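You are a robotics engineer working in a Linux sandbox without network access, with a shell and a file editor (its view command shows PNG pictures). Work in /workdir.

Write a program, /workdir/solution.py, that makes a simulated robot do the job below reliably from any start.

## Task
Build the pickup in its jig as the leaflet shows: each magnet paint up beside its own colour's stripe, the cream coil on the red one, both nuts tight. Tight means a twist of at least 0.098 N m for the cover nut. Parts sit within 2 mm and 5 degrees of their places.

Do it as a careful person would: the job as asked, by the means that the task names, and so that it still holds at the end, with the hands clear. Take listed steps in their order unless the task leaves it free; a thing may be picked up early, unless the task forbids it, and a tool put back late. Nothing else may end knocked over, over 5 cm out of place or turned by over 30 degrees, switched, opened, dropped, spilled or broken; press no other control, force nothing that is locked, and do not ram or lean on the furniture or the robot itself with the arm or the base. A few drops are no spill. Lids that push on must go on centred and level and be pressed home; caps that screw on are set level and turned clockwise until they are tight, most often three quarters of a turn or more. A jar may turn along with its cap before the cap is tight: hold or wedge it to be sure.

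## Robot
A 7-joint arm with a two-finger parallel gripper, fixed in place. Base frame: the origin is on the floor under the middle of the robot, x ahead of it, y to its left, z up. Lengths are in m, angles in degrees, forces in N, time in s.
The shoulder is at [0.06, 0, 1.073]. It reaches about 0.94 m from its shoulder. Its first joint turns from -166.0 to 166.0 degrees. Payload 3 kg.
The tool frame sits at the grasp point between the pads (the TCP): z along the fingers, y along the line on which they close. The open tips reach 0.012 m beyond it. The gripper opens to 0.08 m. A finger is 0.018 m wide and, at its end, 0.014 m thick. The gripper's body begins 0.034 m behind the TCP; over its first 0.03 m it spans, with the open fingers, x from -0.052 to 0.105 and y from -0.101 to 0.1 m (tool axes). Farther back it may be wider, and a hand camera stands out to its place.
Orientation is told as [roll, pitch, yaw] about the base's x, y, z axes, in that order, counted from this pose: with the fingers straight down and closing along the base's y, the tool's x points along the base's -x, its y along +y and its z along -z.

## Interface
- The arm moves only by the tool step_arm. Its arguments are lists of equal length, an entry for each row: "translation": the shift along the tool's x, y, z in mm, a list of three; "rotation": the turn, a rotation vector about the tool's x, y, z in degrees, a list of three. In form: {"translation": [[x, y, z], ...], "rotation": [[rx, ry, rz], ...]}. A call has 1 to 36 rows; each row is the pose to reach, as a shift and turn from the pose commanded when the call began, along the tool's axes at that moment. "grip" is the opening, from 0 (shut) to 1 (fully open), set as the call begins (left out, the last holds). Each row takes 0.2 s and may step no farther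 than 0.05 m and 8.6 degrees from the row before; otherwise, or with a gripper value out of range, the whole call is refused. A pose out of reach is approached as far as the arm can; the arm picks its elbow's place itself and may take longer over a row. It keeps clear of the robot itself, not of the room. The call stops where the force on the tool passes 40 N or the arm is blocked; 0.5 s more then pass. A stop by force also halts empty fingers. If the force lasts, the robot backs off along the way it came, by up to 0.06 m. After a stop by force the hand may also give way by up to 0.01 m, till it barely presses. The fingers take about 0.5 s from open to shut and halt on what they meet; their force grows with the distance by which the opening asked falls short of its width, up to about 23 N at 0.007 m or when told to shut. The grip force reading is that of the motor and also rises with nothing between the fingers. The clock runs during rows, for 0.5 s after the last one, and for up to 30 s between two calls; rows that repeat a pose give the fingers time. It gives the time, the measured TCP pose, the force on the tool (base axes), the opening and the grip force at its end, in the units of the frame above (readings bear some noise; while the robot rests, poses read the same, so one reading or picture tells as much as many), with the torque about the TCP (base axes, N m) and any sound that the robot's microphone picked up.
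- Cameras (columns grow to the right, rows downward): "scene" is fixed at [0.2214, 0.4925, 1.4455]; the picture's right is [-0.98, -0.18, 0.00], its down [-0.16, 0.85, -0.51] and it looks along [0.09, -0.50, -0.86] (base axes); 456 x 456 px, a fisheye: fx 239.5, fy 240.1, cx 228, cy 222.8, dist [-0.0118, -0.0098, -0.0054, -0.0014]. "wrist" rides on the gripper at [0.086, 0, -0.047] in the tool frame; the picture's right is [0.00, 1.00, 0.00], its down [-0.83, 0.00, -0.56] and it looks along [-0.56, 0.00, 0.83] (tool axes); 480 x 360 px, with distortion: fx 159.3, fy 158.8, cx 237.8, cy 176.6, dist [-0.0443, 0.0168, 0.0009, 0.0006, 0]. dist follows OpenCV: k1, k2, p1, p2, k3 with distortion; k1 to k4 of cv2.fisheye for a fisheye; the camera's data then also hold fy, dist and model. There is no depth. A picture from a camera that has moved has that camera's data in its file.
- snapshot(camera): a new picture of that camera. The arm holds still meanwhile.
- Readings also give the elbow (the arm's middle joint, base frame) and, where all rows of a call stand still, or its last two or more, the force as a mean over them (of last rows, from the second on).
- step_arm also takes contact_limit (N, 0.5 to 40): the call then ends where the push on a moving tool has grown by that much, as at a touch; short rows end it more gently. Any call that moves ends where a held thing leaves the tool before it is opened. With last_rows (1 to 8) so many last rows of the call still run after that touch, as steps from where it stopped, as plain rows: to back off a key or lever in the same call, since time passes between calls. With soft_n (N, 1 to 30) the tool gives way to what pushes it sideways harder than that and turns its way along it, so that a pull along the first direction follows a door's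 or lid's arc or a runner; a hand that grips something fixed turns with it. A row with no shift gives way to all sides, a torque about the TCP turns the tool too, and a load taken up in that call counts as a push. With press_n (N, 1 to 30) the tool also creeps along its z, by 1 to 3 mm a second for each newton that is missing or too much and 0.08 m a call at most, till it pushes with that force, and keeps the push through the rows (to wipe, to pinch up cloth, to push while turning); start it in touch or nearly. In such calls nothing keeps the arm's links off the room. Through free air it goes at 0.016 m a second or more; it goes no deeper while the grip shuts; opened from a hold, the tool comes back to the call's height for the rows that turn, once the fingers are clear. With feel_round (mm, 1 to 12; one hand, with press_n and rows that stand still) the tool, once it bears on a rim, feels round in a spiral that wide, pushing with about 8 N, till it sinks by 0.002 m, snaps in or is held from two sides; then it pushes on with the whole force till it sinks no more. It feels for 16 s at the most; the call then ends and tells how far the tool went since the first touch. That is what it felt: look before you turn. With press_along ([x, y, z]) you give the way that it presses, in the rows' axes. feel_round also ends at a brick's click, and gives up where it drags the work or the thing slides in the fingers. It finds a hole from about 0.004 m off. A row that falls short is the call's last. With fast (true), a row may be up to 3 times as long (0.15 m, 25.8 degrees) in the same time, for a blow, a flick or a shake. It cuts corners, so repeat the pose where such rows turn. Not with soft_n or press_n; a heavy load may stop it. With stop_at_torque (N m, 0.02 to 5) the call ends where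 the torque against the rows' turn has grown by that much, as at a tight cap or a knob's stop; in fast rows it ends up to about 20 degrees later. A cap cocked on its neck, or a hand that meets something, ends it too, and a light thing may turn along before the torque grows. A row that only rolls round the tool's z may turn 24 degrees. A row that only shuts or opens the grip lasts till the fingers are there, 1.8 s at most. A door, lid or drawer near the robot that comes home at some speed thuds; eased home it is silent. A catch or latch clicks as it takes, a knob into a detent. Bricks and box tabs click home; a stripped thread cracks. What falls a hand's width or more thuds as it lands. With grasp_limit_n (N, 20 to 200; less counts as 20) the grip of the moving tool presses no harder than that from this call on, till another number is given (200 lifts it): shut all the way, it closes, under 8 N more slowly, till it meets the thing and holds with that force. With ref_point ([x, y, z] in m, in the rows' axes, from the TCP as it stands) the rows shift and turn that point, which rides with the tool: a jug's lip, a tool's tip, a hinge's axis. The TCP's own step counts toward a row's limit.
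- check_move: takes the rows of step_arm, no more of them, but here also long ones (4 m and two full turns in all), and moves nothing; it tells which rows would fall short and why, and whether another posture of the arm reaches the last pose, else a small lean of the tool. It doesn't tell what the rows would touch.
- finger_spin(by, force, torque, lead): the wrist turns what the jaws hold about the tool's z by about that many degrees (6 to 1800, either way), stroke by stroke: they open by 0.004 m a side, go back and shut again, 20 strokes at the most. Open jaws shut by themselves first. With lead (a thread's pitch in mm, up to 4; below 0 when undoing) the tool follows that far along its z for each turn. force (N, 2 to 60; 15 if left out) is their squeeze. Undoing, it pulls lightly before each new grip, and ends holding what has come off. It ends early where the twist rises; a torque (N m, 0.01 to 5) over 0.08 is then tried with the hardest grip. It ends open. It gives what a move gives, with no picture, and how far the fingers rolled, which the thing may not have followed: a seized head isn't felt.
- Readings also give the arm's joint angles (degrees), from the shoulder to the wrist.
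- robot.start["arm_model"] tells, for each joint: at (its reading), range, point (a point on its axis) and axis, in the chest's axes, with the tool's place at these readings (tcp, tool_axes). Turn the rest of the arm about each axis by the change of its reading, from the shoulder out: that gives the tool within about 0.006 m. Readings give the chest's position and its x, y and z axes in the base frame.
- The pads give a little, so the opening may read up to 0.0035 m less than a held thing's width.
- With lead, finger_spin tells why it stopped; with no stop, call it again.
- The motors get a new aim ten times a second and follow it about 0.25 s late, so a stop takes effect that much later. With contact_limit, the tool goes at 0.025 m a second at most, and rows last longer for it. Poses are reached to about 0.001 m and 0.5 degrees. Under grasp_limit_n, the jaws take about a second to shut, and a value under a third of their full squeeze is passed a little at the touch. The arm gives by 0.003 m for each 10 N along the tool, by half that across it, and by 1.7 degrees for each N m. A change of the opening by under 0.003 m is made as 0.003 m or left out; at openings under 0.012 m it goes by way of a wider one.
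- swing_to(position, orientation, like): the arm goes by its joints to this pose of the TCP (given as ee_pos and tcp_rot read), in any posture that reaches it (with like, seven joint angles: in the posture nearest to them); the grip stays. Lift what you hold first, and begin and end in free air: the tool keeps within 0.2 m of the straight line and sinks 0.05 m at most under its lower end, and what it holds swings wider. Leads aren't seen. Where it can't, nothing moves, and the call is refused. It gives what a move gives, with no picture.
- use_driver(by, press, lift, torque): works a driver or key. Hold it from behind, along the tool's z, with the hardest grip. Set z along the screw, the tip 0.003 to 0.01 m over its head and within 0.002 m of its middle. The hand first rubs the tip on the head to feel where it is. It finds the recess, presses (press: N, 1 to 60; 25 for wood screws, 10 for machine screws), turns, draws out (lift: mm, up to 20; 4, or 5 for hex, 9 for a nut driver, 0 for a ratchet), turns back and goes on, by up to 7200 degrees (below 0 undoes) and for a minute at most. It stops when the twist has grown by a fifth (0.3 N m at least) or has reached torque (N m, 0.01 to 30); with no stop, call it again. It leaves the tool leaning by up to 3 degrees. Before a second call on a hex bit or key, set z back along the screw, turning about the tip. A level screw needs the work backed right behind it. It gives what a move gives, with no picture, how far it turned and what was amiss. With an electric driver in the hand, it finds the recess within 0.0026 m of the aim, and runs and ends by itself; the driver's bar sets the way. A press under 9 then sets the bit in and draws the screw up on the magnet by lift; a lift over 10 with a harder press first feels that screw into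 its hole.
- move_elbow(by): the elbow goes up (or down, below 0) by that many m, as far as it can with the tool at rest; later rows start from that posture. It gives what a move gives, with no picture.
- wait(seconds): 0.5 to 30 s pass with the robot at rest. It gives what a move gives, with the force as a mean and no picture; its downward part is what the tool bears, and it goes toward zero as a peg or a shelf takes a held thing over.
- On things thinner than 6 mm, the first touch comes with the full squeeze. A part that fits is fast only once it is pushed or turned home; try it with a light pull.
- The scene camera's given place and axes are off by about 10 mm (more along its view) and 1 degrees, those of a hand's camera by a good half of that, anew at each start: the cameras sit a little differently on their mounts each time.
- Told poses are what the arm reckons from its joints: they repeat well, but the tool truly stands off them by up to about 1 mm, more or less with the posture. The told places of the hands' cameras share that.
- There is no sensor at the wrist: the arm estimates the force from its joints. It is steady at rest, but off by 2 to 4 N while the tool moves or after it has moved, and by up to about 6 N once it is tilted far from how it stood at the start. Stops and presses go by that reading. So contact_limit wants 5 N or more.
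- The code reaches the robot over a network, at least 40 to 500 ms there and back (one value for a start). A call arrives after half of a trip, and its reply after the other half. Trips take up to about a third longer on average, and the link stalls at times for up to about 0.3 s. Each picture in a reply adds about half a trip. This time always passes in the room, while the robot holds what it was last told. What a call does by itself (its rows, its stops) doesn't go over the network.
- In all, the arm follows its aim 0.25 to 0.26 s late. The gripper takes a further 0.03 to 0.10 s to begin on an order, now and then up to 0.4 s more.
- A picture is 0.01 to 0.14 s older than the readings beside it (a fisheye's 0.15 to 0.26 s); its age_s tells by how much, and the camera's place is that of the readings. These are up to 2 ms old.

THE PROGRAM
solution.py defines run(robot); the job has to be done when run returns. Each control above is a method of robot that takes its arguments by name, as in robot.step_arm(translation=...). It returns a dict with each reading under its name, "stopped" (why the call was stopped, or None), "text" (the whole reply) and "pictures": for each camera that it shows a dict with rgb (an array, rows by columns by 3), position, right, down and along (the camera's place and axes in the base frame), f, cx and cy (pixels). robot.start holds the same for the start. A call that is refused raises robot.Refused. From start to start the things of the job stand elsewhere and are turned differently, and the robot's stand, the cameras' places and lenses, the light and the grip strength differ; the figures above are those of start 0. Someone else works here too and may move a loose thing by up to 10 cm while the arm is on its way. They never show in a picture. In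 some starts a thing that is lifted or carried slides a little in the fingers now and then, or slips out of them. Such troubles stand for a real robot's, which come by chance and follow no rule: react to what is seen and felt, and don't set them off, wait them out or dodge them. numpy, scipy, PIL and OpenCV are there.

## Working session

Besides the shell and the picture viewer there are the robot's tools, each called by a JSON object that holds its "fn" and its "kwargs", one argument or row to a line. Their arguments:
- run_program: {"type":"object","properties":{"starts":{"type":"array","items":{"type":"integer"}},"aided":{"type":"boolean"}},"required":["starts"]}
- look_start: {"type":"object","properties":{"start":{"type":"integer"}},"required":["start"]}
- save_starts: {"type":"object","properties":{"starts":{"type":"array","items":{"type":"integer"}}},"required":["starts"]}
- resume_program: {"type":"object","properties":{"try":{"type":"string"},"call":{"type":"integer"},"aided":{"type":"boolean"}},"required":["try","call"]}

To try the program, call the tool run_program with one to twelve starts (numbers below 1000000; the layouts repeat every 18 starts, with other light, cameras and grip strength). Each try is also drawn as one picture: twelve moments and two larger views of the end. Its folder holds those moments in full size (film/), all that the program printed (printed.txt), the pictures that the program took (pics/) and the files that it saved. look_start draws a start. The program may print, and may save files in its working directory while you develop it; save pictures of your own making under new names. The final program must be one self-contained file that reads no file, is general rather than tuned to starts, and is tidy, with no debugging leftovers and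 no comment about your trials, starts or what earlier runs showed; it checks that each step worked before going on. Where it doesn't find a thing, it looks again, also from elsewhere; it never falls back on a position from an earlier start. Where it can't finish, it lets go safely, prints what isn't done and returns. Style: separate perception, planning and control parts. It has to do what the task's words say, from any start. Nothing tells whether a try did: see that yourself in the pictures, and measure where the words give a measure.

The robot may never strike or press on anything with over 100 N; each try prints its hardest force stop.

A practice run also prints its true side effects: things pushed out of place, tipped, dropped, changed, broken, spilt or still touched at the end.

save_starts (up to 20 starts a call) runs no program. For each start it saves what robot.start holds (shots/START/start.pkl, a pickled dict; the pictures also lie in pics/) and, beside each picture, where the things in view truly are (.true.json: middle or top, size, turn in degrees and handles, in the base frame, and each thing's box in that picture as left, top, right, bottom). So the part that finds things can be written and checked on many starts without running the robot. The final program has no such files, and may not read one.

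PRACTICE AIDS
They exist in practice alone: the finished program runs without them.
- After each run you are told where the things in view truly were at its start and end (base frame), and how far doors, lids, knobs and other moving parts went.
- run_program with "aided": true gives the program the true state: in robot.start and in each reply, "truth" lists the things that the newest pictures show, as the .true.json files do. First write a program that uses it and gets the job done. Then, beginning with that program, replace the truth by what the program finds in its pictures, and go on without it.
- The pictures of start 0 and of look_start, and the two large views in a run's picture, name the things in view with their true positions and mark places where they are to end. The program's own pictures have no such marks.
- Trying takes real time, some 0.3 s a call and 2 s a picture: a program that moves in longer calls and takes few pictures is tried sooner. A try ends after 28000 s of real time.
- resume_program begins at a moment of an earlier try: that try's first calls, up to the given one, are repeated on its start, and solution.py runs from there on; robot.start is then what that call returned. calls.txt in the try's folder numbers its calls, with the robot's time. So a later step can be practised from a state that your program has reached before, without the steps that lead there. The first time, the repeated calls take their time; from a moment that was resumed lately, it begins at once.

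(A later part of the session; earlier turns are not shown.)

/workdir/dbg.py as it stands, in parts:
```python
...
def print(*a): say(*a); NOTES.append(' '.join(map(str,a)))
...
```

```bash
cd /workdir; for s in 1044 1046 1047 1049; do echo == $s; grep -n -B6 -A3 "! .*\(force\|40\)" runs/035_start$s/trace.txt | grep -v contact | cut -c1-260 | head -0; grep -n "  ! " runs/035_start$s/trace.txt | grep -vi "touch\|torque\|finger_spin" | cut -c1-260; done
```

```text
== 1044
26:[115|50]      ! step_arm stopped in row 10: the force on the tool changed by as much as was ask F [-0.5, 1.2, 2.1] gap 0.0 []
41:[149|62]      ! step_arm stopped in row 10: the force on the tool changed by as much as was ask F [0.2, 0.9, 0.6] gap 0.0 []
56:[183|74]      ! step_arm stopped in row 10: the force on the tool changed by as much as was ask F [0.1, 0.6, 1.4] gap 0.0 []
73:[219|87]      ! step_arm stopped in row 10: the force on the tool changed by as much as was ask F [0.5, 0.3, 1.7] gap 0.0 []
90:[255|100]      ! step_arm stopped in row 10: the force on the tool changed by as much as was ask F [-0.1, 0.6, 2.3] gap 0.0 []
105:[289|112]      ! step_arm stopped in row 10: the force on the tool changed by as much as was ask F [-0.7, 0.5, 2.3] gap 0.0 []
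119:[323|124]      ! step_arm stopped in row 10: the force on the tool changed by as much as was ask F [-0.1, 0.6, 0.9] gap 0.0 []
133:[357|136]      ! step_arm stopped in row 10: the force on the tool changed by as much as was ask F [-0.8, 0.3, 1.7] gap 0.0 []
147:[391|148]      ! step_arm stopped in row 10: the force on the tool changed by as much as was ask F [0.9, 0.0, 2.2] gap 0.0 []
161:[425|160]      ! step_arm stopped in row 9: the force on the tool changed by as much as was aske F [-0.9, 0.9, 1.9] gap 0.0 []
175:[459|172]      ! step_arm stopped in row 10: the force on the tool changed by as much as was ask F [0.1, 0.1, 0.5] gap 0.0 []
189:[493|184]      ! step_arm stopped in row 10: the force on the tool changed by as much as was ask F [-1.1, 1.2, 2.4] gap 0.0 []
203:[527|196]      ! step_arm stopped in row 10: the force on the tool changed by as much as was ask F [0.0, 0.4, 2.3] gap 0.0 []
217:[561|208]      ! step_arm stopped in row 10: the force on the tool changed by as much as was ask F [-1.1, 0.2, 1.0] gap 0.0 []
241:[612|226]      ! step_arm stopped in row 10: the force on the tool changed by as much as was ask F [-1.4, -0.8, 1.7] gap 0.0 []
273:[715|266]      ! step_arm stopped in row 10: the force on the tool changed by as much as was ask F [-0.1, 0.6, 2.6] gap 0.0 []
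285:[741|276]     ! step_arm stopped in row 5: the force on the tool changed by as much as was aske F [-0.6, -0.8, 0.8] gap 0.0148 []
301:[773|279]      ! step_arm stopped in row 10: the force on the tool changed by as much as was ask F [0.3, -1.4, 1.1] gap 0.0 []
323:[816|295]     ! step_arm stopped in row 7: the force on the tool changed by as much as was aske F [0.2, -1.3, 1.8] gap 0.0152 []
337:[845|297]      ! step_arm stopped in row 10: the force on the tool changed by as much as was ask F [0.1, -1.6, 1.7] gap 0.0 []
== 1046
15:[81|38]      ! step_arm stopped in row 7: the force on the tool changed by as much as was aske F [1.6, -0.1, 1.4] gap 0.0083 []
28:[115|50]      ! step_arm stopped in row 10: the force on the tool changed by as much as was ask F [0.6, 0.3, 1.9] gap 0.0 []
43:[149|62]      ! step_arm stopped in row 10: the force on the tool changed by as much as was ask F [1.1, 0.4, 2.1] gap 0.0 []
72:[211|85]     ! step_arm stopped in row 7: the force on the tool changed by as much as was aske F [0.4, -0.7, 1.6] gap 0.0218 []
75:[219|87]      ! step_arm stopped in row 10: the force on the tool changed by as much as was ask F [-0.6, 0.3, 0.6] gap 0.0 []
104:[276|107]      ! step_arm stopped in row 9: the force on the tool changed by as much as was aske F [0.9, -0.5, 2.4] gap 0.0 []
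119:[310|119]      ! step_arm stopped in row 10: the force on the tool changed by as much as was ask F [0.6, -0.1, 1.5] gap 0.0 []
133:[344|131]      ! step_arm stopped in row 9: the force on the tool changed by as much as was aske F [1.3, -0.5, 0.1] gap 0.0 []
147:[378|143]      ! step_arm stopped in row 10: the force on the tool changed by as much as was ask F [1.0, 0.1, 3.0] gap 0.0 []
161:[412|155]      ! step_arm stopped in row 10: the force on the tool changed by as much as was ask F [0.9, 0.1, 1.6] gap 0.0 []
175:[446|167]      ! step_arm stopped in row 10: the force on the tool changed by as much as was ask F [0.4, -0.3, 1.6] gap 0.0 []
189:[480|179]      ! step_arm stopped in row 10: the force on the tool changed by as much as was ask F [0.4, -0.9, 1.6] gap 0.0 []
198:[501|187]      ! step_arm stopped in row 1: the force on the tool passed its limit at 40 N (the  F [0.0, -0.9, 7.4] gap 0.0081 []
204:[514|191]      ! step_arm stopped in row 10: the force on the tool changed by as much as was ask F [1.1, -0.4, 2.2] gap 0.0 []
218:[548|203]      ! step_arm stopped in row 10: the force on the tool changed by as much as was ask F [1.1, 0.8, 1.5] gap 0.0 []
232:[582|215]      ! step_arm stopped in row 10: the force on the tool changed by as much as was ask F [0.5, -1.0, 1.0] gap 0.0 []
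246:[616|227]      ! step_arm stopped in row 10: the force on the tool changed by as much as was ask F [1.7, 0.0, 2.3] gap 0.0 []
258:[642|237]     ! step_arm stopped in row 10: the force on the tool changed by as much as was ask F [1.2, 0.4, 1.5] gap 0.0572 []
261:[650|239]      ! step_arm stopped in row 10: the force on the tool changed by as much as was ask F [0.7, 0.6, 2.3] gap 0.0 []
273:[676|249]     ! step_arm stopped in row 8: the force on the tool changed by as much as was aske F [1.2, -0.7, 2.9] gap 0.0148 []
287:[706|251]      ! step_arm stopped in row 10: the force on the tool changed by as much as was ask F [1.1, 0.0, 2.7] gap 0.0 []
309:[749|267]     ! step_arm stopped in row 5: the force on the tool changed by as much as was aske F [-1.0, 0.7, 2.5] gap 0.0148 []
327:[781|270]      ! step_arm stopped in row 10: the force on the tool changed by as much as was ask F [0.0, -0.6, 3.6] gap 0.0 []
== 1047
50:[166|68]      ! step_arm stopped in row 10: the force on the tool changed by as much as was ask F [-0.9, -1.1, 2.2] gap 0.0 []
64:[192|78]       ! step_arm stopped in row 6: the force on the tool changed by as much as was aske F [1.2, -1.2, 0.7] gap 0.0216 []
92:[253|99]      ! step_arm stopped in row 10: the force on the tool changed by as much as was ask F [0.1, -0.3, 1.9] gap 0.0 []
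108:[281|110]       ! step_arm stopped in row 7: the force on the tool changed by as much as was aske F [0.5, -0.4, 1.6] gap 0.0218 []
122:[308|119]      ! step_arm stopped in row 10: the force on the tool changed by as much as was ask F [1.4, -0.6, 2.6] gap 0.0 []
171:[431|163]      ! step_arm stopped in row 1: the force on the tool passed its limit at 40 N (the  F [-0.2, -0.9, 4.9] gap 0.0081 []
177:[444|167]      ! step_arm stopped in row 10: the force on the tool changed by as much as was ask F [0.6, -0.6, 2.3] gap 0.0 []
191:[478|179]      ! step_arm stopped in row 10: the force on the tool changed by as much as was ask F [0.6, 0.9, 2.4] gap 0.0 []
205:[512|191]      ! step_arm stopped in row 10: the force on the tool changed by as much as was ask F [-0.1, 0.1, 2.0] gap 0.0 []
219:[546|203]      ! step_arm stopped in row 10: the force on the tool changed by as much as was ask F [-0.6, -1.5, 1.8] gap 0.0 []
233:[580|215]      ! step_arm stopped in row 10: the force on the tool changed by as much as was ask F [0.2, -0.9, 0.5] gap 0.0 []
246:[604|224]      ! step_arm stopped in row 4: the held thing left the tool; the commanded pose is  F [1.7, -1.4, 0.4] gap 0.0 []
283:[802|307]      ! step_arm stopped in row 18: the held thing left the tool; the commanded pose is F [0.8, 0.4, 1.3] gap 0.0 []
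301:[894|345]      ! step_arm stopped in row 10: the force on the tool changed by as much as was ask F [1.8, 0.4, 3.5] gap 0.0 []
334:[963|369]      ! step_arm stopped in row 10: the force on the tool changed by as much as was ask F [1.2, 0.6, 3.3] gap 0.0 []
349:[1001|381]      ! step_arm stopped in row 10: the force on the tool changed by as much as was ask F [0.4, -0.4, 1.8] gap 0.0 []
371:[1044|397]     ! step_arm stopped in row 7: the force on the tool changed by as much as was aske F [1.0, -0.9, 2.5] gap 0.0148 []
384:[1073|399]      ! step_arm stopped in row 10: the force on the tool changed by as much as was ask F [1.2, 0.8, 2.1] gap 0.0 []
406:[1116|415]     ! step_arm stopped in row 8: the force on the tool changed by as much as was aske F [1.0, 1.6, 2.3] gap 0.0149 []
420:[1145|417]      ! step_arm stopped in row 10: the force on the tool changed by as much as was ask F [-0.7, 1.3, 6.1] gap 0.0 []
== 1049
12:[76|36]      ! step_arm stopped in row 1: the force on the tool passed its limit at 40 N (the  F [-0.5, -2.3, 0.0] gap 0.0079 []
28:[115|50]      ! step_arm stopped in row 10: the force on the tool changed by as much as was ask F [0.8, -0.9, 0.5] gap 0.0 []
42:[141|60]       ! step_arm stopped in row 7: the force on the tool passed its limit at 40 N (the  F [-0.1, -1.4, 0.7] gap 0.0215 []
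54:[166|68]      ! step_arm stopped in row 10: the force on the tool changed by as much as was ask F [-0.2, -0.6, 1.0] gap 0.0 []
78:[207|83]       ! step_arm stopped in row 7: the force on the tool changed by as much as was aske F [0.1, -1.4, 0.7] gap 0.0215 []
90:[232|91]      ! step_arm stopped in row 10: the force on the tool changed by as much as was ask F [-0.3, -1.3, 0.4] gap 0.0 []
113:[281|108]      ! step_arm stopped in row 10: the force on the tool changed by as much as was ask F [0.1, -0.3, 0.3] gap 0.0 []
130:[317|121]      ! step_arm stopped in row 10: the force on the tool changed by as much as was ask F [0.3, -0.8, 1.1] gap 0.0 []
158:[385|145]      ! step_arm stopped in row 10: the force on the tool changed by as much as was ask F [-0.3, -1.1, -0.1] gap 0.0 []
172:[419|157]      ! step_arm stopped in row 10: the force on the tool changed by as much as was ask F [-0.3, -1.7, 0.5] gap 0.0 []
186:[453|169]      ! step_arm stopped in row 10: the force on the tool changed by as much as was ask F [0.1, -0.2, 1.2] gap 0.0 []
200:[487|181]      ! step_arm stopped in row 10: the force on the tool changed by as much as was ask F [-0.7, -0.8, 1.0] gap 0.0 []
214:[521|193]      ! step_arm stopped in row 10: the force on the tool changed by as much as was ask F [-0.2, 0.2, -0.2] gap 0.0 []
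228:[555|205]      ! step_arm stopped in row 10: the force on the tool changed by as much as was ask F [0.1, -0.5, -0.5] gap 0.0 []
242:[589|217]      ! step_arm stopped in row 10: the force on the tool changed by as much as was ask F [0.7, -0.4, 0.4] gap 0.0 []
256:[623|229]      ! step_arm stopped in row 10: the force on the tool changed by as much as was ask F [0.3, -0.1, -0.4] gap 0.0 []
280:[674|247]      ! step_arm stopped in row 10: the force on the tool changed by as much as was ask F [1.1, -0.5, 0.8] gap 0.0 []
294:[708|259]      ! step_arm stopped in row 10: the force on the tool changed by as much as was ask F [0.6, -0.2, 1.4] gap 0.0 []
306:[734|269]     ! step_arm stopped in row 8: the force on the tool changed by as much as was aske F [0.0, -0.5, 0.5] gap 0.0149 []
319:[763|271]      ! step_arm stopped in row 10: the force on the tool changed by as much as was ask F [0.4, -1.5, 0.3] gap 0.0 []
331:[789|281]     ! step_arm stopped in row 8: the force on the tool changed by as much as was aske F [-0.1, -0.5, -0.8] gap 0.0149 []
345:[818|283]      ! step_arm stopped in row 10: the force on the tool changed by as much as was ask F [-3.2, -0.4, 3.4] gap 0.0 []
```

```bash
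cd /workdir && for s in 1044 1046 1047 1049; do echo == $s; grep -B6 -A5 "passed its limit" runs/035_start$s/trace.txt | cut -c1-230; done; echo; grep -n "40 N\|limit" runs/035_start1044/calls.txt | head; head -3 runs/035_start1044/calls.txt | cut -c1-300; grep -c . runs/035_start1044/calls.txt
```

```text
== 1044
[741|276]     ! step_arm stopped in row 5: the force on the tool changed by as much as was aske F [-0.6, -0.8, 0.8] gap 0.0148 []
[742|277]  lower off [-0.03  0.25  9.95]
[742|277]  feel_in
[743|277]     ! step_arm stopped in row 3: it sank and bears again, or is held from two sides;  F [1.3, 1.2, 1.8] gap 0.0148 ['the tool went since the first touch: [-0.0006, -0.0009, 0.0]']
[744|278]  screw
[745|278]     ! finger_spin  F [-0.1, 0.1, 0.9] gap 0.0251 ['fingers rolled: 720.0', 'strokes: 5']
[746|278]     ! finger_spin the force on the tool passed its limit at 40 N (the readings are from  F [-0.7, 0.5, 0.9] gap 0.0452 ['stopped: the force on the tool passed its limit at 40 N (the readings are from after the stop); the
[747|278]     ! finger_spin  F [0.6, 0.4, 0.8] gap 0.0452 ['fingers rolled: 720.0', 'strokes: 6']
[748|278]     ! finger_spin the twist at the wrist rose to the torque asked for F [0.9, -0.3, 1.0] gap 0.0251 ['fingers rolled: 181.0', 'strokes: 5', 'stopped: the twist at the wrist rose to the torque asked for']
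[749|278]     ! finger_spin  F [0.0, 0.0, 0.0] gap 0.0251 ['fingers rolled: 720.0', 'strokes: 8']
[754|278]   wring 90.0
[758|278]   wring 90.0
== 1046
[493|184] tick_off pole piece(0, -12.8, 8)
[493|184] fetch pole piece(18, 12.8, 8)
[493|184]  visit pole piece[-316.  -39.  -12.]b2.32
[495|185]      seen pole piece 1 shown 0.93 moved [0.7 0.4] 0.0 | true [-1.2  0.9  0. ]  tilt 0
[497|186]       seen pole piece 2 shown 0.90 moved [ 0.2 -0.2] 0.0 | true [-1.4  1.1  0. ]  tilt 0
[500|187]    lower off [0.34 0.31 0.39]
[501|187]      ! step_arm stopped in row 1: the force on the tool passed its limit at 40 N (the  F [0.0, -0.9, 7.4] gap 0.0081 []
[502|188]     gap 8.1 grasp [ 0.   0.  25.3] tilt 0
[503|188] insert pole piece(18, 12.8, 8)
[505|189]    held pole piece [-2.4 -0.  -0.1] tilt 2 vs 0 
[507|190]     held pole piece [-2.2  0.2 -0.5] tilt 2 vs 0 
[507|190]  lower off [-0.54 -0.35 -0.53]
== 1047
[423|160] tick_off pole piece(-18, 12.8, 8)
[423|160] fetch pole piece(-18, -12.8, 8)
[423|160]  visit pole piece[ -64. -170.  -12.]b2.50
[425|161]      seen pole piece 1 shown 0.93 moved [ 0.4 -0.4] 0.0 | true [ 0.1 -1.4  0. ]  tilt 0
[427|162]       seen pole piece 2 shown 0.90 moved [-0.3 -0.1] 0.0 | true [ 0.4 -1.2  0. ]  tilt 0
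[430|163]    lower off [-0.01  0.09  0.23]
[431|163]      ! step_arm stopped in row 1: the force on the tool passed its limit at 40 N (the  F [-0.2, -0.9, 4.9] gap 0.0081 []
[432|164]     gap 8.1 grasp [ 0.   0.  25.3] tilt 0
[433|164] insert pole piece(-18, -12.8, 8)
[435|165]    held pole piece [1.1 0.4 0.4] tilt 1 vs 0 
[437|166]     held pole piece [ 0.9 -0.2  0.2] tilt 1 vs 0 
[437|166]  lower off [-0.19 -0.01 -0.84]
== 1049
[68|33]    NOT FOUND pole piece [(-328, -2, -2, 0), (-291, -164, -2, 0), (-217, 40, -2, 0), (-207, -178, -2, 0), (-155, -187, -2, 0), (-85, -72, -2, 0), (-30, 113, -2, 0), (49, -1, 10, 0), (78, -200, -2, 0), (130, -97, -2, 0)]
[68|33] move_aside pole piece[49. -0.  0.]b1.65
[68|33]  visit pole piece[49. -0.  0.]b1.65
[70|34]      seen pole piece 1 shown 0.77 moved [-0.1 -0.4] 0.0 | true [-0.8  0.7  0. ]  tilt 0
[72|35]       seen pole piece 2 shown 0.70 moved [0.1 0.2] 0.0 | true [-1.   0.6  0. ]  tilt 0
[75|36]    lower off [0.17 0.45 0.21]
[76|36]      ! step_arm stopped in row 1: the force on the tool passed its limit at 40 N (the  F [-0.5, -2.3, 0.0] gap 0.0079 []
[77|37]     gap 7.9 grasp [ 0.   0.  25.3] tilt 0
[78|37]  set_down
[80|38]     held pole piece [ 0.7 -0.7 -0.3] tilt 3 vs 1 
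[82|39]      held pole piece [ 0.7 -0.  -0.3] tilt 3 vs 0 
[82|39]   lower off [ 0.43 -0.12  0.2 ]
--
[130|56]  move_aside red magnet[-213.  101.    2.]b1.89
[132|57]        seen red magnet 2 shown 0.84 moved [-0.1  0. ] -0.1 | true [-0.9  1.1  0. ] -0.1 tilt 0
[135|58]     lower off [0.19 0.01 0.57]
[137|59]      gap 21.499999999999996 grasp [ 5.  0. 13.] tilt 24
[138|59]   set_down
[140|60]      held red magnet [-0.9  1.2  0.7] tilt 0 vs 0 yaw 0
[141|60]       ! step_arm stopped in row 7: the force on the tool passed its limit at 40 N (the  F [-0.1, -1.4, 0.7] gap 0.0215 []
[142|61]       held red magnet [-0.8  1.4  0.5] tilt 0 vs 0 yaw 0
[142|61]    lower off [ 0.42 -0.66  2.62]
[145|61]  visit red magnet[ -14. -120.  -12.]b3.00
[147|62]      seen red magnet 1 shown 1.00 moved [-0.2  0.1] 0.0 | true [-1.1  1.7  0. ] 0.1 tilt 0
[149|63]       seen red magnet 2 shown 0.96 moved [ 0. -0.] -0.0 | true [-1.2  1.8  0. ] 0.1 tilt 0

1 0.2 s snapshot
2 2.7 s snapshot
3 7.6 s swing_to
862
```

```bash
cd /workdir && sed -n '274,345p' runs/035_start1044/trace.txt | cut -c1-330 | grep -v "seen\|held" | head -50; echo; grep -B7 -A6 "Setback" runs/035_start1050/trace.txt | cut -c1-200
```

```text
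[716|267]   lower off [-0.51  0.65  3.75]
[716|267]  touch 1.3
[728|271]   seated cover (array([0.5, 0.3, 8.5]), -0.1)
[728|271] tick_off cover(0, 0, 8.5)
[728|271] fetch nut(-61.0, 0, 25)
[728|271]  visit nut[289. 161. -12.]b1.96
[735|274]    lower off [ 0.28  0.08 -0.11]
[737|275]     gap 14.8 grasp [ 0.   0.  16.3] tilt 0
[738|275] insert nut(-61.0, 0, 25)
[741|276]     ! step_arm stopped in row 5: the force on the tool changed by as much as was aske F [-0.6, -0.8, 0.8] gap 0.0148 []
[742|277]  lower off [-0.03  0.25  9.95]
[742|277]  feel_in
[744|278]  screw
[745|278]     ! finger_spin  F [-0.1, 0.1, 0.9] gap 0.0251 ['fingers rolled: 720.0', 'strokes: 5']
[746|278]     ! finger_spin the force on the tool passed its limit at 40 N (the readings are from  F [-0.7, 0.5, 0.9] gap 0.0452 ['stopped: the force on the tool passed its limit at 40 N (the readings are from after the stop); the commanded pose is now the measured one', 'fingers rolled: 570.0', 'strokes: 4']
[747|278]     ! finger_spin  F [0.6, 0.4, 0.8] gap 0.0452 ['fingers rolled: 720.0', 'strokes: 6']
[748|278]     ! finger_spin the twist at the wrist rose to the torque asked for F [0.9, -0.3, 1.0] gap 0.0251 ['fingers rolled: 181.0', 'strokes: 5', 'stopped: the twist at the wrist rose to the torque asked for']
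[749|278]     ! finger_spin  F [0.0, 0.0, 0.0] gap 0.0251 ['fingers rolled: 720.0', 'strokes: 8']
[754|278]   wring 90.0
[758|278]   wring 90.0
[761|278]      ! step_arm stopped in row 2: the torque grew by the amount asked; the commanded p F [-0.5, -1.3, 0.8] gap 0.0148 []
[762|278]   wring 2.9
[765|278]      ! step_arm stopped in row 5: the torque grew by the amount asked; the commanded p F [0.0, -0.9, 0.6] gap 0.0148 []
[766|278]   wring 31.8
[773|279]      ! step_arm stopped in row 10: the force on the tool changed by as much as was ask F [0.3, -1.4, 1.1] gap 0.0 []
[774|280]   lower off [0.46 0.23 3.47]
[774|280]  touch 1.0
[786|284] tick_off nut(-61.0, 0, 25)
[786|284] fetch nut(61.0, 0, 25)
[786|284]  visit nut[238. 158. -12.]b2.05
[788|285]  move_aside nut[238. 159. -12.]b2.05
[793|287]     lower off [0.29 0.44 0.03]
[795|288]      gap 14.8 grasp [ 0.6 -1.1 16.2] tilt 6
[796|288]   set_down
[800|290]    lower off [ 0.35 -0.11  0.53]
[803|290]  visit nut[240. 105. -12.]b3.00
[810|293]    lower off [0.05 0.43 0.03]
[812|294]     gap 15.2 grasp [ 0.   0.  16.3] tilt 0
[813|294] insert nut(61.0, 0, 25)
[816|295]     ! step_arm stopped in row 7: the force on the tool changed by as much as was aske F [0.2, -1.3, 1.8] gap 0.0152 []
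[817|296]  lower off [-0.06 -0.1   4.95]
[817|296]  screw
[818|296]     ! finger_spin  F [0.5, -1.6, 0.9] gap 0.0251 ['fingers rolled: 720.0', 'strokes: 5']
[819|296]     ! finger_spin  F [1.2, -2.5, 0.3] gap 0.0251 ['fingers rolled: 720.0', 'strokes: 5']
[820|296]     ! finger_spin  F [-1.0, -1.6, 1.1] gap 0.0251 ['fingers rolled: 720.0', 'strokes: 5']
[821|296]     ! finger_spin the twist at the wrist rose to the torque asked for F [-0.1, -0.3, 1.8] gap 0.0251 ['fingers rolled: 225.0', 'strokes: 7', 'stopped: the twist at the wrist rose to the torque asked for']
[826|296]   wring 90.0
[830|296]   wring 90.0
[833|296]      ! step_arm stopped in row 2: the torque grew by the amount asked; the commanded p F [1.0, -0.6, 0.6] gap 0.0148 []
[834|296]   wring 4.3

[698|250]   seated cover (array([0.1, 0.5, 8.5]), 0.3)
[698|250] tick_off cover(0, 0, 8.5)
[698|250] fetch nut(-61.0, 0, 25)
[698|250]  visit nut[167.  88. -12.]b2.00
[700|251]      seen nut 1 shown 1.00 moved [ 0.5 -0.1] 0.0 | true [ 1.8 -1.1 -0.5]  tilt 0
[702|252]       seen nut 2 shown 0.59 moved [-0. -0.] 0.0 | true [ 49.8 -55.1  -0.5]  tilt 0
[705|253]    lower off [ 0.44  0.5  -0.16]
[706|253] Setback: the fingers shut to 0 mm on the nut
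[706|253] recover
[709|253]  look_over_bench
[709|253]   straighten_arm
[756|274]  [('magne', -200, 65, -12, 1.84), ('nut', 239, 85, -12, 1.97), ('nut', 96, 169, -12, 1.88)]
[756|274] fetch nut(-61.0, 0, 25)
[756|274]  visit nut[239.  85. -12.]b1.97
```

```bash
cd /workdir && sed -n '238,335p' runs/035_start1047/trace.txt | cut -c1-250
```

```text
[593|220]  visit pole piece[-14.  98. -12.]b2.45
[595|221]      seen pole piece 1 shown 0.92 moved [0.9 0. ] 0.0 | true [ 0.6 -0.7  0. ]  tilt 0
[595|221]  move_aside pole piece[-14.  98. -12.]b2.45
[597|222]        seen pole piece 2 shown 0.86 moved [0.2 0.3] 0.0 | true [ 0.4 -1.   0. ]  tilt 0
[600|223]     lower off [-0.07 -0.05  0.51]
[602|224]      gap 8.1 grasp [-0.3 -1.2 25.2] tilt 6
[603|224]   set_down
[604|224]    SLIP at [-11.  96.  66.] from [-11.  98.  25.] dt 1.7 rows 18
[604|224]      ! step_arm stopped in row 4: the held thing left the tool; the commanded pose is  F [1.7, -1.4, 0.4] gap 0.0 []
[604|224] Setback: the pole piece has slipped from the fingers
[604|224] recover
[607|224]  retrieve
[628|234]      NOT FOUND pole piece [(-39, 85, -7, 90), (-35, -13, 18, 0), (-35, 13, 18, 0), (-17, -13, 18, 0), (-17, 13, 18, 0), (-13, 99, -2, 0), (1, -13, 18, 0), (1, 14, 18, 0), (19, -13, 18, 0), (19, 14, 18, 0)]
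[628|234]  look_over_bench
[628|234]   straighten_arm
[675|255]  [('cover', 218, 19, -12, 1.95), ('magne', -255, 41, -12, 1.74), ('nut', 10, 135, -12, 1.98), ('nut', 114, 160, -12, 1.91), ('pole ', -14, 99, -12, 2.35), ('lying', -40, 85, -12, 1.81), ('pole ', -272, -104, -2, 1.14)]
[675|255] fetch pole piece(36, 12.8, 8)
[675|255]  visit pole piece[-272. -104.   -2.]b1.14
[677|256]      seen pole piece 1 shown 0.84 moved [ 0.7 -3.7] 0.0 | true [  90.1 -287.3   10. ]  tilt 0
[679|257]       seen pole piece 2 shown 0.63 moved [-0.4 -0.7] 0.0 | true [  90.5 -286.6   10. ]  tilt 0
[682|258]    lower off [ 0.11 -0.06  0.21]
[683|258] Setback: the fingers shut to 0 mm on the pole piece
[683|258] recover
[686|258]  look_over_bench
[686|258]   straighten_arm
[733|279]  [('cover', 218, 19, -12, 2.02), ('magne', -255, 41, -12, 1.73), ('nut', 11, 135, -12, 1.99), ('nut', 114, 160, -12, 1.96), ('pole ', -14, 99, -12, 2.35), ('lying', -40, 85, -12, 1.78), ('pole ', -272, -104, -2, 1.1)]
[733|279] fetch pole piece(36, 12.8, 8)
[733|279]  visit pole piece[-272. -104.   -2.]b1.10
[735|280]      seen pole piece 1 shown 0.89 moved [-1.2 -3.7] 0.0 | true [  92.  -287.4   10. ]  tilt 0
[737|281]       seen pole piece 2 shown 0.51 moved [-0.  -0.1] 0.0 | true [  92.  -287.3   10. ]  tilt 0
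[740|282]    lower off [ 0.23 -0.03 -0.58]
[741|282] Setback: the fingers shut to 0 mm on the pole piece
[741|282] recover
[744|282]  look_over_bench
[744|282]   straighten_arm
[791|303]  [('cover', 218, 19, -12, 1.97), ('magne', -255, 41, -12, 1.74), ('nut', 11, 135, -12, 2.01), ('nut', 114, 160, -12, 1.92), ('pole ', -14, 99, -12, 2.37), ('lying', -40, 86, -12, 1.88)]
[791|303] fetch pole piece(36, 12.8, 8)
[791|303]  visit pole piece[-14.  99. -12.]b2.37
[793|304]      seen pole piece 1 shown 0.90 moved [0.1 0.4] 0.0 | true [-0.1 -1.1  0. ]  tilt 0
[793|304]  move_aside pole piece[-14.  99. -12.]b2.37
[795|305]        seen pole piece 2 shown 0.90 moved [-0.1 -0.2] 0.0 | true [ 0.1 -0.9  0. ]  tilt 0
[798|306]     lower off [-0.03 -0.18  0.39]
[800|307]      gap 8.1 grasp [-0.9  0.9 25.2] tilt 6
[801|307]   set_down
[802|307]    SLIP at [ -14. -104.   25.] from [-13.  98.  25.] dt 4.7 rows 18
[802|307]      ! step_arm stopped in row 18: the held thing left the tool; the commanded pose is F [0.8, 0.4, 1.3] gap 0.0 []
[802|307] Setback: the pole piece has slipped from the fingers
[802|307] recover
[805|307]  retrieve
[826|317]      NOT FOUND pole piece [(-39, 85, -7, 90), (-35, -13, 18, 0), (-35, 13, 18, 0), (-17, -13, 18, 0), (-17, 13, 18, 0), (-13, -104, -2, 0), (1, -13, 18, 0), (1, 14, 18, 0), (19, -13, 18, 0), (19, 14, 18, 0)]
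[826|317]  look_over_bench
[826|317]   straighten_arm
[873|338]  [('cover', 218, 19, -12, 1.98), ('magne', -255, 41, -12, 1.74), ('nut', 10, 135, -12, 1.96), ('nut', 114, 160, -12, 1.93), ('pole ', -15, -105, -12, 2.46), ('lying', -40, 85, -12, 1.85)]
[873|338] fetch pole piece(36, 12.8, 8)
[873|338]  visit pole piece[ -15. -105.  -12.]b2.46
[875|339]      seen pole piece 1 shown 0.92 moved [ 1.  -0.9] 0.0 | true [ 0.  -1.3  0. ]  tilt 0
[877|340]       seen pole piece 2 shown 0.89 moved [-0.2 -0.1] 0.0 | true [ 0.2 -1.3  0. ]  tilt 0
[880|341]    lower off [-0.25  0.25  0.45]
[882|342]     gap 7.7 grasp [ 0.   0.  25.3] tilt 0
[883|342] insert pole piece(36, 12.8, 8)
[885|343]    held pole piece [0.6 0.4 1.3] tilt 0 vs 0 
[887|344]     held pole piece [1.2 0.2 0.6] tilt 0 vs 0 
[887|344]  lower off [-0.18  0.25  0.63]
[894|345]      ! step_arm stopped in row 10: the force on the tool changed by as much as was ask F [1.8, 0.4, 3.5] gap 0.0 []
[895|346]   lower off [0.16 0.12 2.75]
[895|346]  touch 0.3
[907|350] tick_off pole piece(36, 12.8, 8)
[907|350] fetch pole piece(36, -12.8, 8)
[907|350]  visit lying pole piece[-40.  85. -12.]b1.85
[909|351]      seen lying pole piece 1 shown 0.84 moved [-0.2  0.1] 0.8 | true [-0.2 -1.1  0.2] -89.3 tilt 90
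[909|351]  move_aside lying pole piece[-40.  85. -12.]b1.85
[911|352]        seen lying pole piece 2 shown 0.59 moved [-0.1 -0.1] 0.9 | true [-0.1 -1.   0.2] -90.2 tilt 90
[914|353]     lower off [-0.43 -0.08  0.08]
[916|354]      gap 8.1 grasp [-5.   0.  14.1] tilt 0
[917|354]   set_down
[919|355]      held lying pole piece [ 0.2  1.1 -0.6] tilt 90 vs 0 
[921|356]       held lying pole piece [ 0.2  1.3 -0.3] tilt 90 vs 0 
[921|356]    lower off [0.74 0.02 0.41]
[924|356]  visit lying pole piece[ -45. -104.  -12.]b3.00
[926|357]      seen lying pole piece 1 shown 0.97 moved [-0.2 -0. ] -0.2 | true [ 0.4 -1.3  0.2] -89.9 tilt 90
[928|358]       seen lying pole piece 2 shown 0.72 moved [ 0.1 -0. ] 0.2 | true [ 0.3 -1.2  0.2] -90.1 tilt 90
[931|359]    lower off [ 0.05 -0.23 -0.06]
[933|360]     gap 8.1 grasp [-7.8  0.  16.4] tilt 40
[934|360]  set_down
[937|361]     held lying pole piece [-0.4 -0.7  0.8] tilt 0 vs 90 
[939|362]      held lying pole piece [-0.2 -1.6  0.3] tilt 0 vs 90 
[939|362]   lower off [0.14 0.42 0.5 ]
[942|362]  visit pole piece[ -20. -181.  -12.]b3.00
[944|363]      seen pole piece 1 shown 0.91 moved [ 0.6 -0.2] 0.0 | true [-0.2 -1.5  0. ]  tilt 0
[946|364]       seen pole piece 2 shown 0.87 moved [0.1 0.1] 0.0 | true [-0.3 -1.5  0. ]  tilt 0
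[949|365]    lower off [-0.28  0.45  0.17]
[951|366]     gap 8.1 grasp [ 0.   0.  25.3] tilt 0
[952|366] insert pole piece(36, -12.8, 8)
[954|367]    held pole piece [ 0.6 -0.2 -0.3] tilt 0 vs 0 
[956|368]     held pole piece [ 1.3  0.3 -0.1] tilt 0 vs 0 
[956|368]  lower off [ 0.43  0.29 -0.15]
[963|369]      ! step_arm stopped in row 10: the force on the tool changed by as much as was ask F [1.2, 0.6, 3.3] gap 0.0 []
[964|370]   lower off [ 0.42 -0.17  2.87]
```

```bash
cd /workdir && sed -n '74,78p' runs/035_start1049/calls.txt; cat > solution.py <<'E'
def run(robot):
    z=[[0,0,0]]*3
    r=robot.step_arm(translation=z,rotation=z,grip=0)
    print(r['text'][:900])
E
```

```text
74 128.3 s step_arm
75 128.5 s snapshot
76 129.6 s step_arm
77 129.8 s snapshot
78 131.6 s step_arm
```

{"fn": "resume_program", "kwargs": {
  "try": "035_start1049",
  "call": 75
}}

```text
start 1049: the program ran to its end; ended at 130 s after 1 calls; force stops 1, the hardest at 40 N; side effects: pu pole0 is still touched; picture: runs/036_start1049/film.png
truly, at the start (base frame, m): baseplate middle [0.504, 0.247, 0.758], turned -96.0 degrees; red magnet middle [0.734, 0.499, 0.757], turned -91.0 degrees; cream coil middle [0.515, 0.011, 0.747], turned 144.0 degrees; blue magnet middle [0.788, 0.498, 0.757], turned -91.0 degrees; black coil middle [0.491, 0.119, 0.747], turned -177.0 degrees; pole piece middle [0.633, 0.236, 0.762], turned 139.0 degrees; pole piece middle [0.632, 0.613, 0.75], turned -81.0 degrees; pole piece middle [0.747, 0.315, 0.75], turned -144.0 degrees; pole piece middle [0.456, 0.492, 0.75], turned 73.0 degrees; pole piece middle [0.47, 0.576, 0.75], turned 99.0 degrees; pole piece middle [0.447, 0.44, 0.75], turned -151.0 degrees; pole piece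 middle [0.434, 0.207, 0.75], turned 161.0 degrees; pole piece middle [0.674, 0.502, 0.75], turned 57.0 degrees; pole piece middle [0.537, 0.155, 0.75], turned 134.0 degrees; pole piece middle [0.562, 0.37, 0.75], turned 102.0 degrees; pickup cover middle [0.668, 0.08, 0.748], turned -56.0 degrees
truly, at the end (base frame, m): baseplate middle [0.504, 0.247, 0.758], turned -96.0 degrees; red magnet middle [0.734, 0.499, 0.757], turned -91.0 degrees; cream coil middle [0.515, 0.011, 0.747], turned 144.0 degrees; blue magnet middle [0.788, 0.498, 0.757], turned -91.0 degrees; black coil middle [0.491, 0.119, 0.747], turned -177.0 degrees; pole piece middle [0.633, 0.236, 0.762], turned 135.0 degrees; pole piece middle [0.632, 0.613, 0.75], turned -81.0 degrees; pole piece middle [0.747, 0.315, 0.75], turned -144.0 degrees; pole piece middle [0.674, 0.502, 0.75], turned 57.0 degrees; pole piece middle [0.562, 0.37, 0.75], turned 102.0 degrees; pickup cover middle [0.668, 0.08, 0.748], turned -56.0 degrees; pole holder middle [0.548, 0.49, 0.748], turned -90.0 degrees; pickup leaflet middle [0.929, 0.192, 0.873], turned -101.0 degrees; magnet rest middle [0.761, 0.499, 0.747], turned -91.0 degrees; burnt valve middle [0.613, -0.067, 0.786], turned -90.0 degrees; valve holder middle [0.613, -0.067, 0.75], turned -86.0 degrees
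time_s: 129.6
ee_pos: [0.6332, 0.2364, 0.7786]
tcp_rot: [0.0, 0.1, 30.1]
ft_force: [-0.5, -2.3, 0.0]
mean force: [-1.19, -1.7, 2.43]
wrist_torque: [0.2, -0.08, 0.14]
finger_gap: 0.0079
grip_force: 41.1
joint angles: [29.4, 38.7, -6.8, 109.9, 8.1, 31.9, -13.0]
elbow: [0.2929, 0.12, 1.2691]
joints allow a turn about the tool's z of: [160.0, -230.0]
chest position: [-0.0, -0.0001, 1.0731]
chest axes: [[1.0, 0.0, 0.0], [0.0, 1.0, 0.0], [0.0, 0.0, 1.0]]
stops so far: 1, the hardest at 40 N
stopped in row 1: the force on the tool passed its limit at 40 N (the readings are from after the stop); the commanded pose is now the measured one
```

```bash
cd /workdir && grep -n "slide\|rest" runs/035_start1049/trace.txt | cut -c1-200; sed -n '28,70p' runs/035_start1049/trace.txt | cut -c1-170; cat > solution.py <<'E'
def run(robot):
    z=[[0,0,0]]*3
    r=robot.step_arm(translation=z,rotation=z,grip=0,grasp_limit_n=199)
    print(r['text'][:900])
    r=robot.wait(seconds=1)
    print(r['text'][:250])
E
```

```text
64:[181|74]    slide magnet rest[-213.  127.  -12.]b1.00
65:[181|74]     visit magnet rest[-213.  127.  -12.]b1.00
66:[183|75]         seen magnet rest 1 shown 0.74 moved [-0.1 -0.3] 0.0
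67:[185|76]         seen magnet rest 2 shown 0.55 moved [1.1 0. ] -0.4 | true [-1.5  1.2  0. ] 0.3 tilt 0
95:[245|96] slide magnet rest[-151.  111.  -12.]b1.00
96:[245|96]  visit magnet rest[-151.  111.  -12.]b1.00
97:[247|97]      seen magnet rest 1 shown 0.88 moved [-0.5  2.9] 0.0 | true [-0.6 -0.1  0. ] 0.2 tilt 0
98:[249|98]      seen magnet rest 2 shown 0.59 moved [ 0.1 -0.2] -0.2 | true [-0.7  0.1  0. ] 0.4 tilt 0
[115|50]      ! step_arm stopped in row 10: the force on the tool changed by as much as was ask F [0.8, -0.9, 0.5] gap 0.0 []
[116|51]   lower off [0.65 0.08 3.73]
[116|51]  touch 1.2
[128|55]   seated baseplate (array([-0.3, -0. ,  0. ]), 0.0)
[128|55] tick_off baseplate(0, 0, 0)
[128|55] fetch red magnet(0, -12.8, 2)
[128|55]  visit red magnet[-215.  101.    2.]b1.89
[130|56]      seen red magnet 1 shown 0.97 moved [ 0.2 -1.6] 0.1 | true [-1.1  1.1  0. ] -0.2 tilt 0
[130|56]  move_aside red magnet[-213.  101.    2.]b1.89
[132|57]        seen red magnet 2 shown 0.84 moved [-0.1  0. ] -0.1 | true [-0.9  1.1  0. ] -0.1 tilt 0
[135|58]     lower off [0.19 0.01 0.57]
[137|59]      gap 21.499999999999996 grasp [ 5.  0. 13.] tilt 24
[138|59]   set_down
[140|60]      held red magnet [-0.9  1.2  0.7] tilt 0 vs 0 yaw 0
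[141|60]       ! step_arm stopped in row 7: the force on the tool passed its limit at 40 N (the  F [-0.1, -1.4, 0.7] gap 0.0215 []
[142|61]       held red magnet [-0.8  1.4  0.5] tilt 0 vs 0 yaw 0
[142|61]    lower off [ 0.42 -0.66  2.62]
[145|61]  visit red magnet[ -14. -120.  -12.]b3.00
[147|62]      seen red magnet 1 shown 1.00 moved [-0.2  0.1] 0.0 | true [-1.1  1.7  0. ] 0.1 tilt 0
[149|63]       seen red magnet 2 shown 0.96 moved [ 0. -0.] -0.0 | true [-1.2  1.8  0. ] 0.1 tilt 0
[152|64]    lower off [ 0.12 -0.42  0.14]
[154|65]     gap 21.499999999999996 grasp [ 0.   0.  13.8] tilt 0
[155|65] insert red magnet(0, -12.8, 2)
[157|66]    held red magnet [-1.   1.   0.4] tilt 0 vs 0 yaw 0
[159|67]     held red magnet [-1.3  1.1  0.6] tilt 0 vs 0 yaw 0
[159|67]  lower off [ 0.02 -0.17  1.13]
[166|68]      ! step_arm stopped in row 10: the force on the tool changed by as much as was ask F [-0.2, -0.6, 1.0] gap 0.0 []
[167|69]   lower off [ 0.18 -0.04  3.44]
[167|69]  touch 0.9
[179|73]   seated red magnet (array([ -0.9, -13.2,   2. ]), 0.0)
[179|73] tick_off red magnet(0, -12.8, 2)
[179|73] fetch blue magnet(0, 12.8, 2)
[179|73]  visit blue magnet[-212.  154.    2.]b1.95
[181|74]      seen blue magnet 1 shown 0.96 moved [0.5 2. ] 0.0 | true [-0.7 -0.6  0. ] -0.0 tilt 0
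[181|74]  move_aside blue magnet[-214.  155.    2.]b1.95
[181|74]   make_room blue magnet[-214.  155.    2.]b1.95
[181|74]    slide magnet rest[-213.  127.  -12.]b1.00
[181|74]     visit magnet rest[-213.  127.  -12.]b1.00
[183|75]         seen magnet rest 1 shown 0.74 moved [-0.1 -0.3] 0.0
[185|76]         seen magnet rest 2 shown 0.55 moved [1.1 0. ] -0.4 | true [-1.5  1.2  0. ] 0.3 tilt 0
[188|77]      lower off [-0.03 -0.25 -0.22]
[190|78]       gap 6.8999999999999995 grasp [ 29.  -47.3  20.2] tilt 6
[194|78]  visit blue magnet[-151.  137.    2.]b1.95
```

{"fn": "resume_program", "kwargs": {
  "try": "035_start1049",
  "call": 75
}}

```text
start 1049: the program ran to its end; ended at 131 s after 2 calls; force stops 1, the hardest at 40 N; side effects: pu pole0 is still touched; picture: runs/037_start1049/film.png
truly, at the start (base frame, m): baseplate middle [0.504, 0.247, 0.758], turned -96.0 degrees; red magnet middle [0.734, 0.499, 0.757], turned -91.0 degrees; cream coil middle [0.515, 0.011, 0.747], turned 144.0 degrees; blue magnet middle [0.788, 0.498, 0.757], turned -91.0 degrees; black coil middle [0.491, 0.119, 0.747], turned -177.0 degrees; pole piece middle [0.633, 0.236, 0.762], turned 139.0 degrees; pole piece middle [0.632, 0.613, 0.75], turned -81.0 degrees; pole piece middle [0.747, 0.315, 0.75], turned -144.0 degrees; pole piece middle [0.456, 0.492, 0.75], turned 73.0 degrees; pole piece middle [0.47, 0.576, 0.75], turned 99.0 degrees; pole piece middle [0.447, 0.44, 0.75], turned -151.0 degrees; pole piece middle [0.434, 0.207, 0.75], turned 161.0 degrees; pole piece middle [0.674, 0.502, 0.75], turned 57.0 degrees; pole piece middle [0.537, 0.155, 0.75], turned 134.0 degrees; pole piece middle [0.562, 0.37, 0.75], turned 102.0 degrees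; pickup cover middle [0.668, 0.08, 0.748], turned -56.0 degrees
truly, at the end (base frame, m): baseplate middle [0.504, 0.247, 0.758], turned -96.0 degrees; red magnet middle [0.734, 0.499, 0.757], turned -91.0 degrees; cream coil middle [0.515, 0.011, 0.747], turned 144.0 degrees; blue magnet middle [0.788, 0.498, 0.757], turned -91.0 degrees; black coil middle [0.491, 0.119, 0.747], turned -177.0 degrees; pole piece middle [0.633, 0.236, 0.762], turned 135.0 degrees; pole piece middle [0.632, 0.613, 0.75], turned -81.0 degrees; pole piece middle [0.747, 0.315, 0.75], turned -144.0 degrees; pole piece middle [0.674, 0.502, 0.75], turned 57.0 degrees; pole piece middle [0.562, 0.37, 0.75], turned 102.0 degrees; pickup cover middle [0.668, 0.08, 0.748], turned -56.0 degrees; pole holder middle [0.548, 0.49, 0.748], turned -90.0 degrees; pickup leaflet middle [0.929, 0.192, 0.873], turned -101.0 degrees; magnet rest middle [0.761, 0.499, 0.747], turned -91.0 degrees; burnt valve middle [0.613, -0.067, 0.786], turned -90.0 degrees; valve holder middle [0.613, -0.067, 0.75], turned -86.0 degrees
time_s: 129.6
ee_pos: [0.633, 0.2366, 0.7786]
tcp_rot: [0.0, 0.1, 30.1]
ft_force: [-0.5, -2.3, 0.0]
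mean force: [-1.18, -1.68, 2.36]
wrist_torque: [0.2, -0.08, 0.14]
finger_gap: 0.0079
grip_force: 40.8
joint angles: [29.4, 38.7, -6.8, 109.9, 8.1, 31.9, -13.0]
elbow: [0.293, 0.12, 1.269]
joints allow a turn about the tool's z of: [160.0, -230.0]
chest position: [-0.0, -0.0001, 1.0731]
chest axes: [[1.0, 0.0, 0.0], [0.0, 1.0, 0.0], [0.0, 0.0, 1.0]]
stops so far: 1, the hardest at 40 N
stopped in row 1: the force on the tool passed its limit at 40 N (the readings are from after the stop); the commanded pose is now the measured one
time_s: 131.3
ee_pos: [0.6332, 0.2365, 0.7786]
tcp_rot: [0.0, 0.1, 30.1]
ft_force: [-0.2, -2.2, -0.8]
mean force: [-0.23, -2.18, -0.69]
wrist_torque: [0.2, -0.1, 0.14]
finger_gap: 0.0079
grip_force: 41.3
joint angles: [29.3, 38.7, -6.8, 109.9, 8.2, 3
```

```bash
cd /workdir && sed -n '66,72p;95,104p' runs/035_start1049/trace.txt | cut -c1-250; cat fs.py; cat lg.py
```

```text
[183|75]         seen magnet rest 1 shown 0.74 moved [-0.1 -0.3] 0.0
[185|76]         seen magnet rest 2 shown 0.55 moved [1.1 0. ] -0.4 | true [-1.5  1.2  0. ] 0.3 tilt 0
[188|77]      lower off [-0.03 -0.25 -0.22]
[190|78]       gap 6.8999999999999995 grasp [ 29.  -47.3  20.2] tilt 6
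[194|78]  visit blue magnet[-151.  137.    2.]b1.95
[196|79]      seen blue magnet 1 shown 0.96 moved [0.3 0.1] 0.1 | true [-0.6  0.9  0. ] -0.1 tilt 0
[196|79]  move_aside blue magnet[-152.  138.    2.]b1.95
[245|96] slide magnet rest[-151.  111.  -12.]b1.00
[245|96]  visit magnet rest[-151.  111.  -12.]b1.00
[247|97]      seen magnet rest 1 shown 0.88 moved [-0.5  2.9] 0.0 | true [-0.6 -0.1  0. ] 0.2 tilt 0
[249|98]      seen magnet rest 2 shown 0.59 moved [ 0.1 -0.2] -0.2 | true [-0.7  0.1  0. ] 0.4 tilt 0
[252|99]   lower off [ 0.27 -0.01 -0.24]
[254|100]    gap 6.8999999999999995 grasp [ 29.  -30.   20.3] tilt 0
[258|100] fetch black coil(0, 12.8, 8)
[258|100]  visit black coil[ 166. -142.  -12.]b1.93
[260|101]      seen black coil 1 shown 1.00 moved [-0.  -0.2] -0.1 | true [-0.9  0.2  0. ] -179.6 tilt 0
[262|102]      seen black coil 2 shown 0.94 moved [ 0.1 -0. ] 0.0 | true [-1.   0.2  0. ] -179.6 tilt 0
from lg import *
import os
def searches(kinds=None,pat='runs/0[2-9]*'):
    for d in sorted(glob.glob(pat)):
        if not os.path.exists(d+'/log.pkl'): continue
        try: r=Run('/workdir/'+d)
        except Exception: continue
        for e in r.ev:
            if e[0]=='find' and (kinds is None or e[3] in kinds) and len(e)>8 and r.jig and any(x[0]=='survey' and x[1]<=e[1] for x in r.ev): yield r,e
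def rebuild(r,e):
    S=survey_of(r,e[1]); S.things=[Thing(KINDS[n],Pose(p,R),b) for n,p,R,b,_ in e[5]]; S.built=[t for t,x in zip(S.things,e[5]) if x[4]]
    i=e[1]-1; work=[]; views=[]
    if 'search' not in r.log[i]['tag']: return None
    while r.log[i]['tag'].endswith('search/look_over_work'): work.insert(0,i); i-=1
    while r.log[i]['tag'].endswith('search/look_round'): views.insert(0,i); i-=1
    rec=m.Record([r.view(i) for i in range(e[7]-4,e[7])],[])
    X=Search(S,Sheet(Pose.level(e[4]),0.2,0.2,MM),[r.view(i) for i in views],[r.view(i) for i in work],rec)
    tr=[t for p in r.log[e[1]-10:e[1]+2] for t in p['truth'] or [] if t['name']==NAME[KINDS[e[3]]]]
    return X,tr,views+work
_so=survey_of
def survey_of(r,i):
    S=_so(r,i); S.ground=S.ground.astype(float).round(6)
    if int(r.dir.split('/')[-1][:3])<32: S.ground=np.where(S.sheet.y[:,None]>0.14,m.ndimage.maximum_filter1d(S.ground,13),S.ground)
    return S
def rated(X,kind,f):
    (b,),(s,)=X.shown(kind.skin(),f.middle.p[None],f.middle.R[None]); return 'borne %d spoken %d rate %d'%(b,s,X.rate(kind,f.middle.p[None],f.middle.R[None])[0])
import pickle,glob,sys,time
import numpy as np, cv2
from PIL import Image
import m
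from m import *
np.set_printoptions(suppress=True,precision=3,linewidth=200)
KINDS={k.name:k for k in vars(m).values() if isinstance(k,Kind)}
NAME={BASEPLATE:'baseplate',RED_MAGNET:'red magnet',BLUE_MAGNET:'blue magnet',CREAM_COIL:'cream coil',BLACK_COIL:'black coil',COVER:'pickup cover',REST:'magnet rest',HOLDER:'pole holder',NUT:'cover nut',POLE:'pole piece',LYING_POLE:'pole piece'}
class Run:
    def __init__(s,n,start=None):
        s.dir=sorted(glob.glob(f'/workdir/runs/{n:03d}_start{"*" if start is None else start}'))[0] if isinstance(n,int) else n
        s.log,s.ev=pickle.load(open(s.dir+'/log.pkl','rb'))
        j=[e for e in s.ev if e[0]=='jig']
        s.mount,s.jig=(j[-1][1],Pose.level(j[-1][2],j[-1][3])) if j else (np.zeros(7),None)
    def view(s,i):
        p=dict(s.log[i])
        if isinstance(p['rgb'],tuple): p['rgb']=np.fromfile(s.dir+'/pics.bin',np.uint8,p['rgb'][1],offset=p['rgb'][0])
        p['rgb']=cv2.imdecode(p['rgb'],1)
        return View(p,s.mount,p['gap']) if p['model']!='fisheye' else View(p)
    def load(s,i):
        l=s.log[i]['load']; return l and Thing(KINDS[l[0]],Pose(l[1],l[2]))
    def seen(s):
        for e in s.ev:
            if e[0]=='seen': yield dict(i=e[1]-1,n=e[2],kind=KINDS[e[3]],before=Pose(e[4],e[5]),pose=Pose(e[6],e[7]),shown=e[8],tag=e[9],truth=e[10])
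def crop(view,p,half=24,zoom=6,marks=(),gain=1.0,label=None):
    c=np.round(view.project(np.array(p))).astype(int)
    M=np.array([[zoom,0,zoom*(half-c[0])+zoom/2-.5],[0,zoom,zoom*(half-c[1])+zoom/2-.5]],float)
    im=cv2.warpAffine(np.clip(view.rgb*gain,0,255).astype(np.uint8),M,(2*half*zoom,)*2,flags=cv2.INTER_CUBIC)
    for pts,col in marks:
        for q in view.project(np.array(pts)).reshape(-1,2): cv2.circle(im,tuple(np.round(M[:,:2]@q+M[:,2]).astype(int)),1,col,-1)
    im=np.ascontiguousarray(im[::-1,::-1])
    if label is not None: cv2.putText(im,str(label),(3,14),0,0.45,(255,255,0),1)
    return im
def sheet(ims,cols,path='/workdir/v/a.png'):
    ims=list(ims)
    while len(ims)%cols: ims.append(ims[0]*0)
    Image.fromarray(np.vstack([np.hstack(ims[i:i+cols]) for i in range(0,len(ims),cols)])).save(path)
def survey_of(r,i,built=()):
    e=[e for e in r.ev if e[0]=='survey' and e[1]<=i+1][-1]
    S=Survey.__new__(Survey); S.sheet=Sheet(bench_frame(r.jig),0.51,0.30,1.5*MM); S.ground,S.front=e[2],e[3]
    S.things=[Thing(KINDS[n],Pose(p,R),b) for n,p,R,b in e[4]]
    S.built=[t for t in S.things if t.kind is not JIG and t.belief==1 and flat_distance(t.pose.p,r.jig.p)<0.07]
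    return S
```

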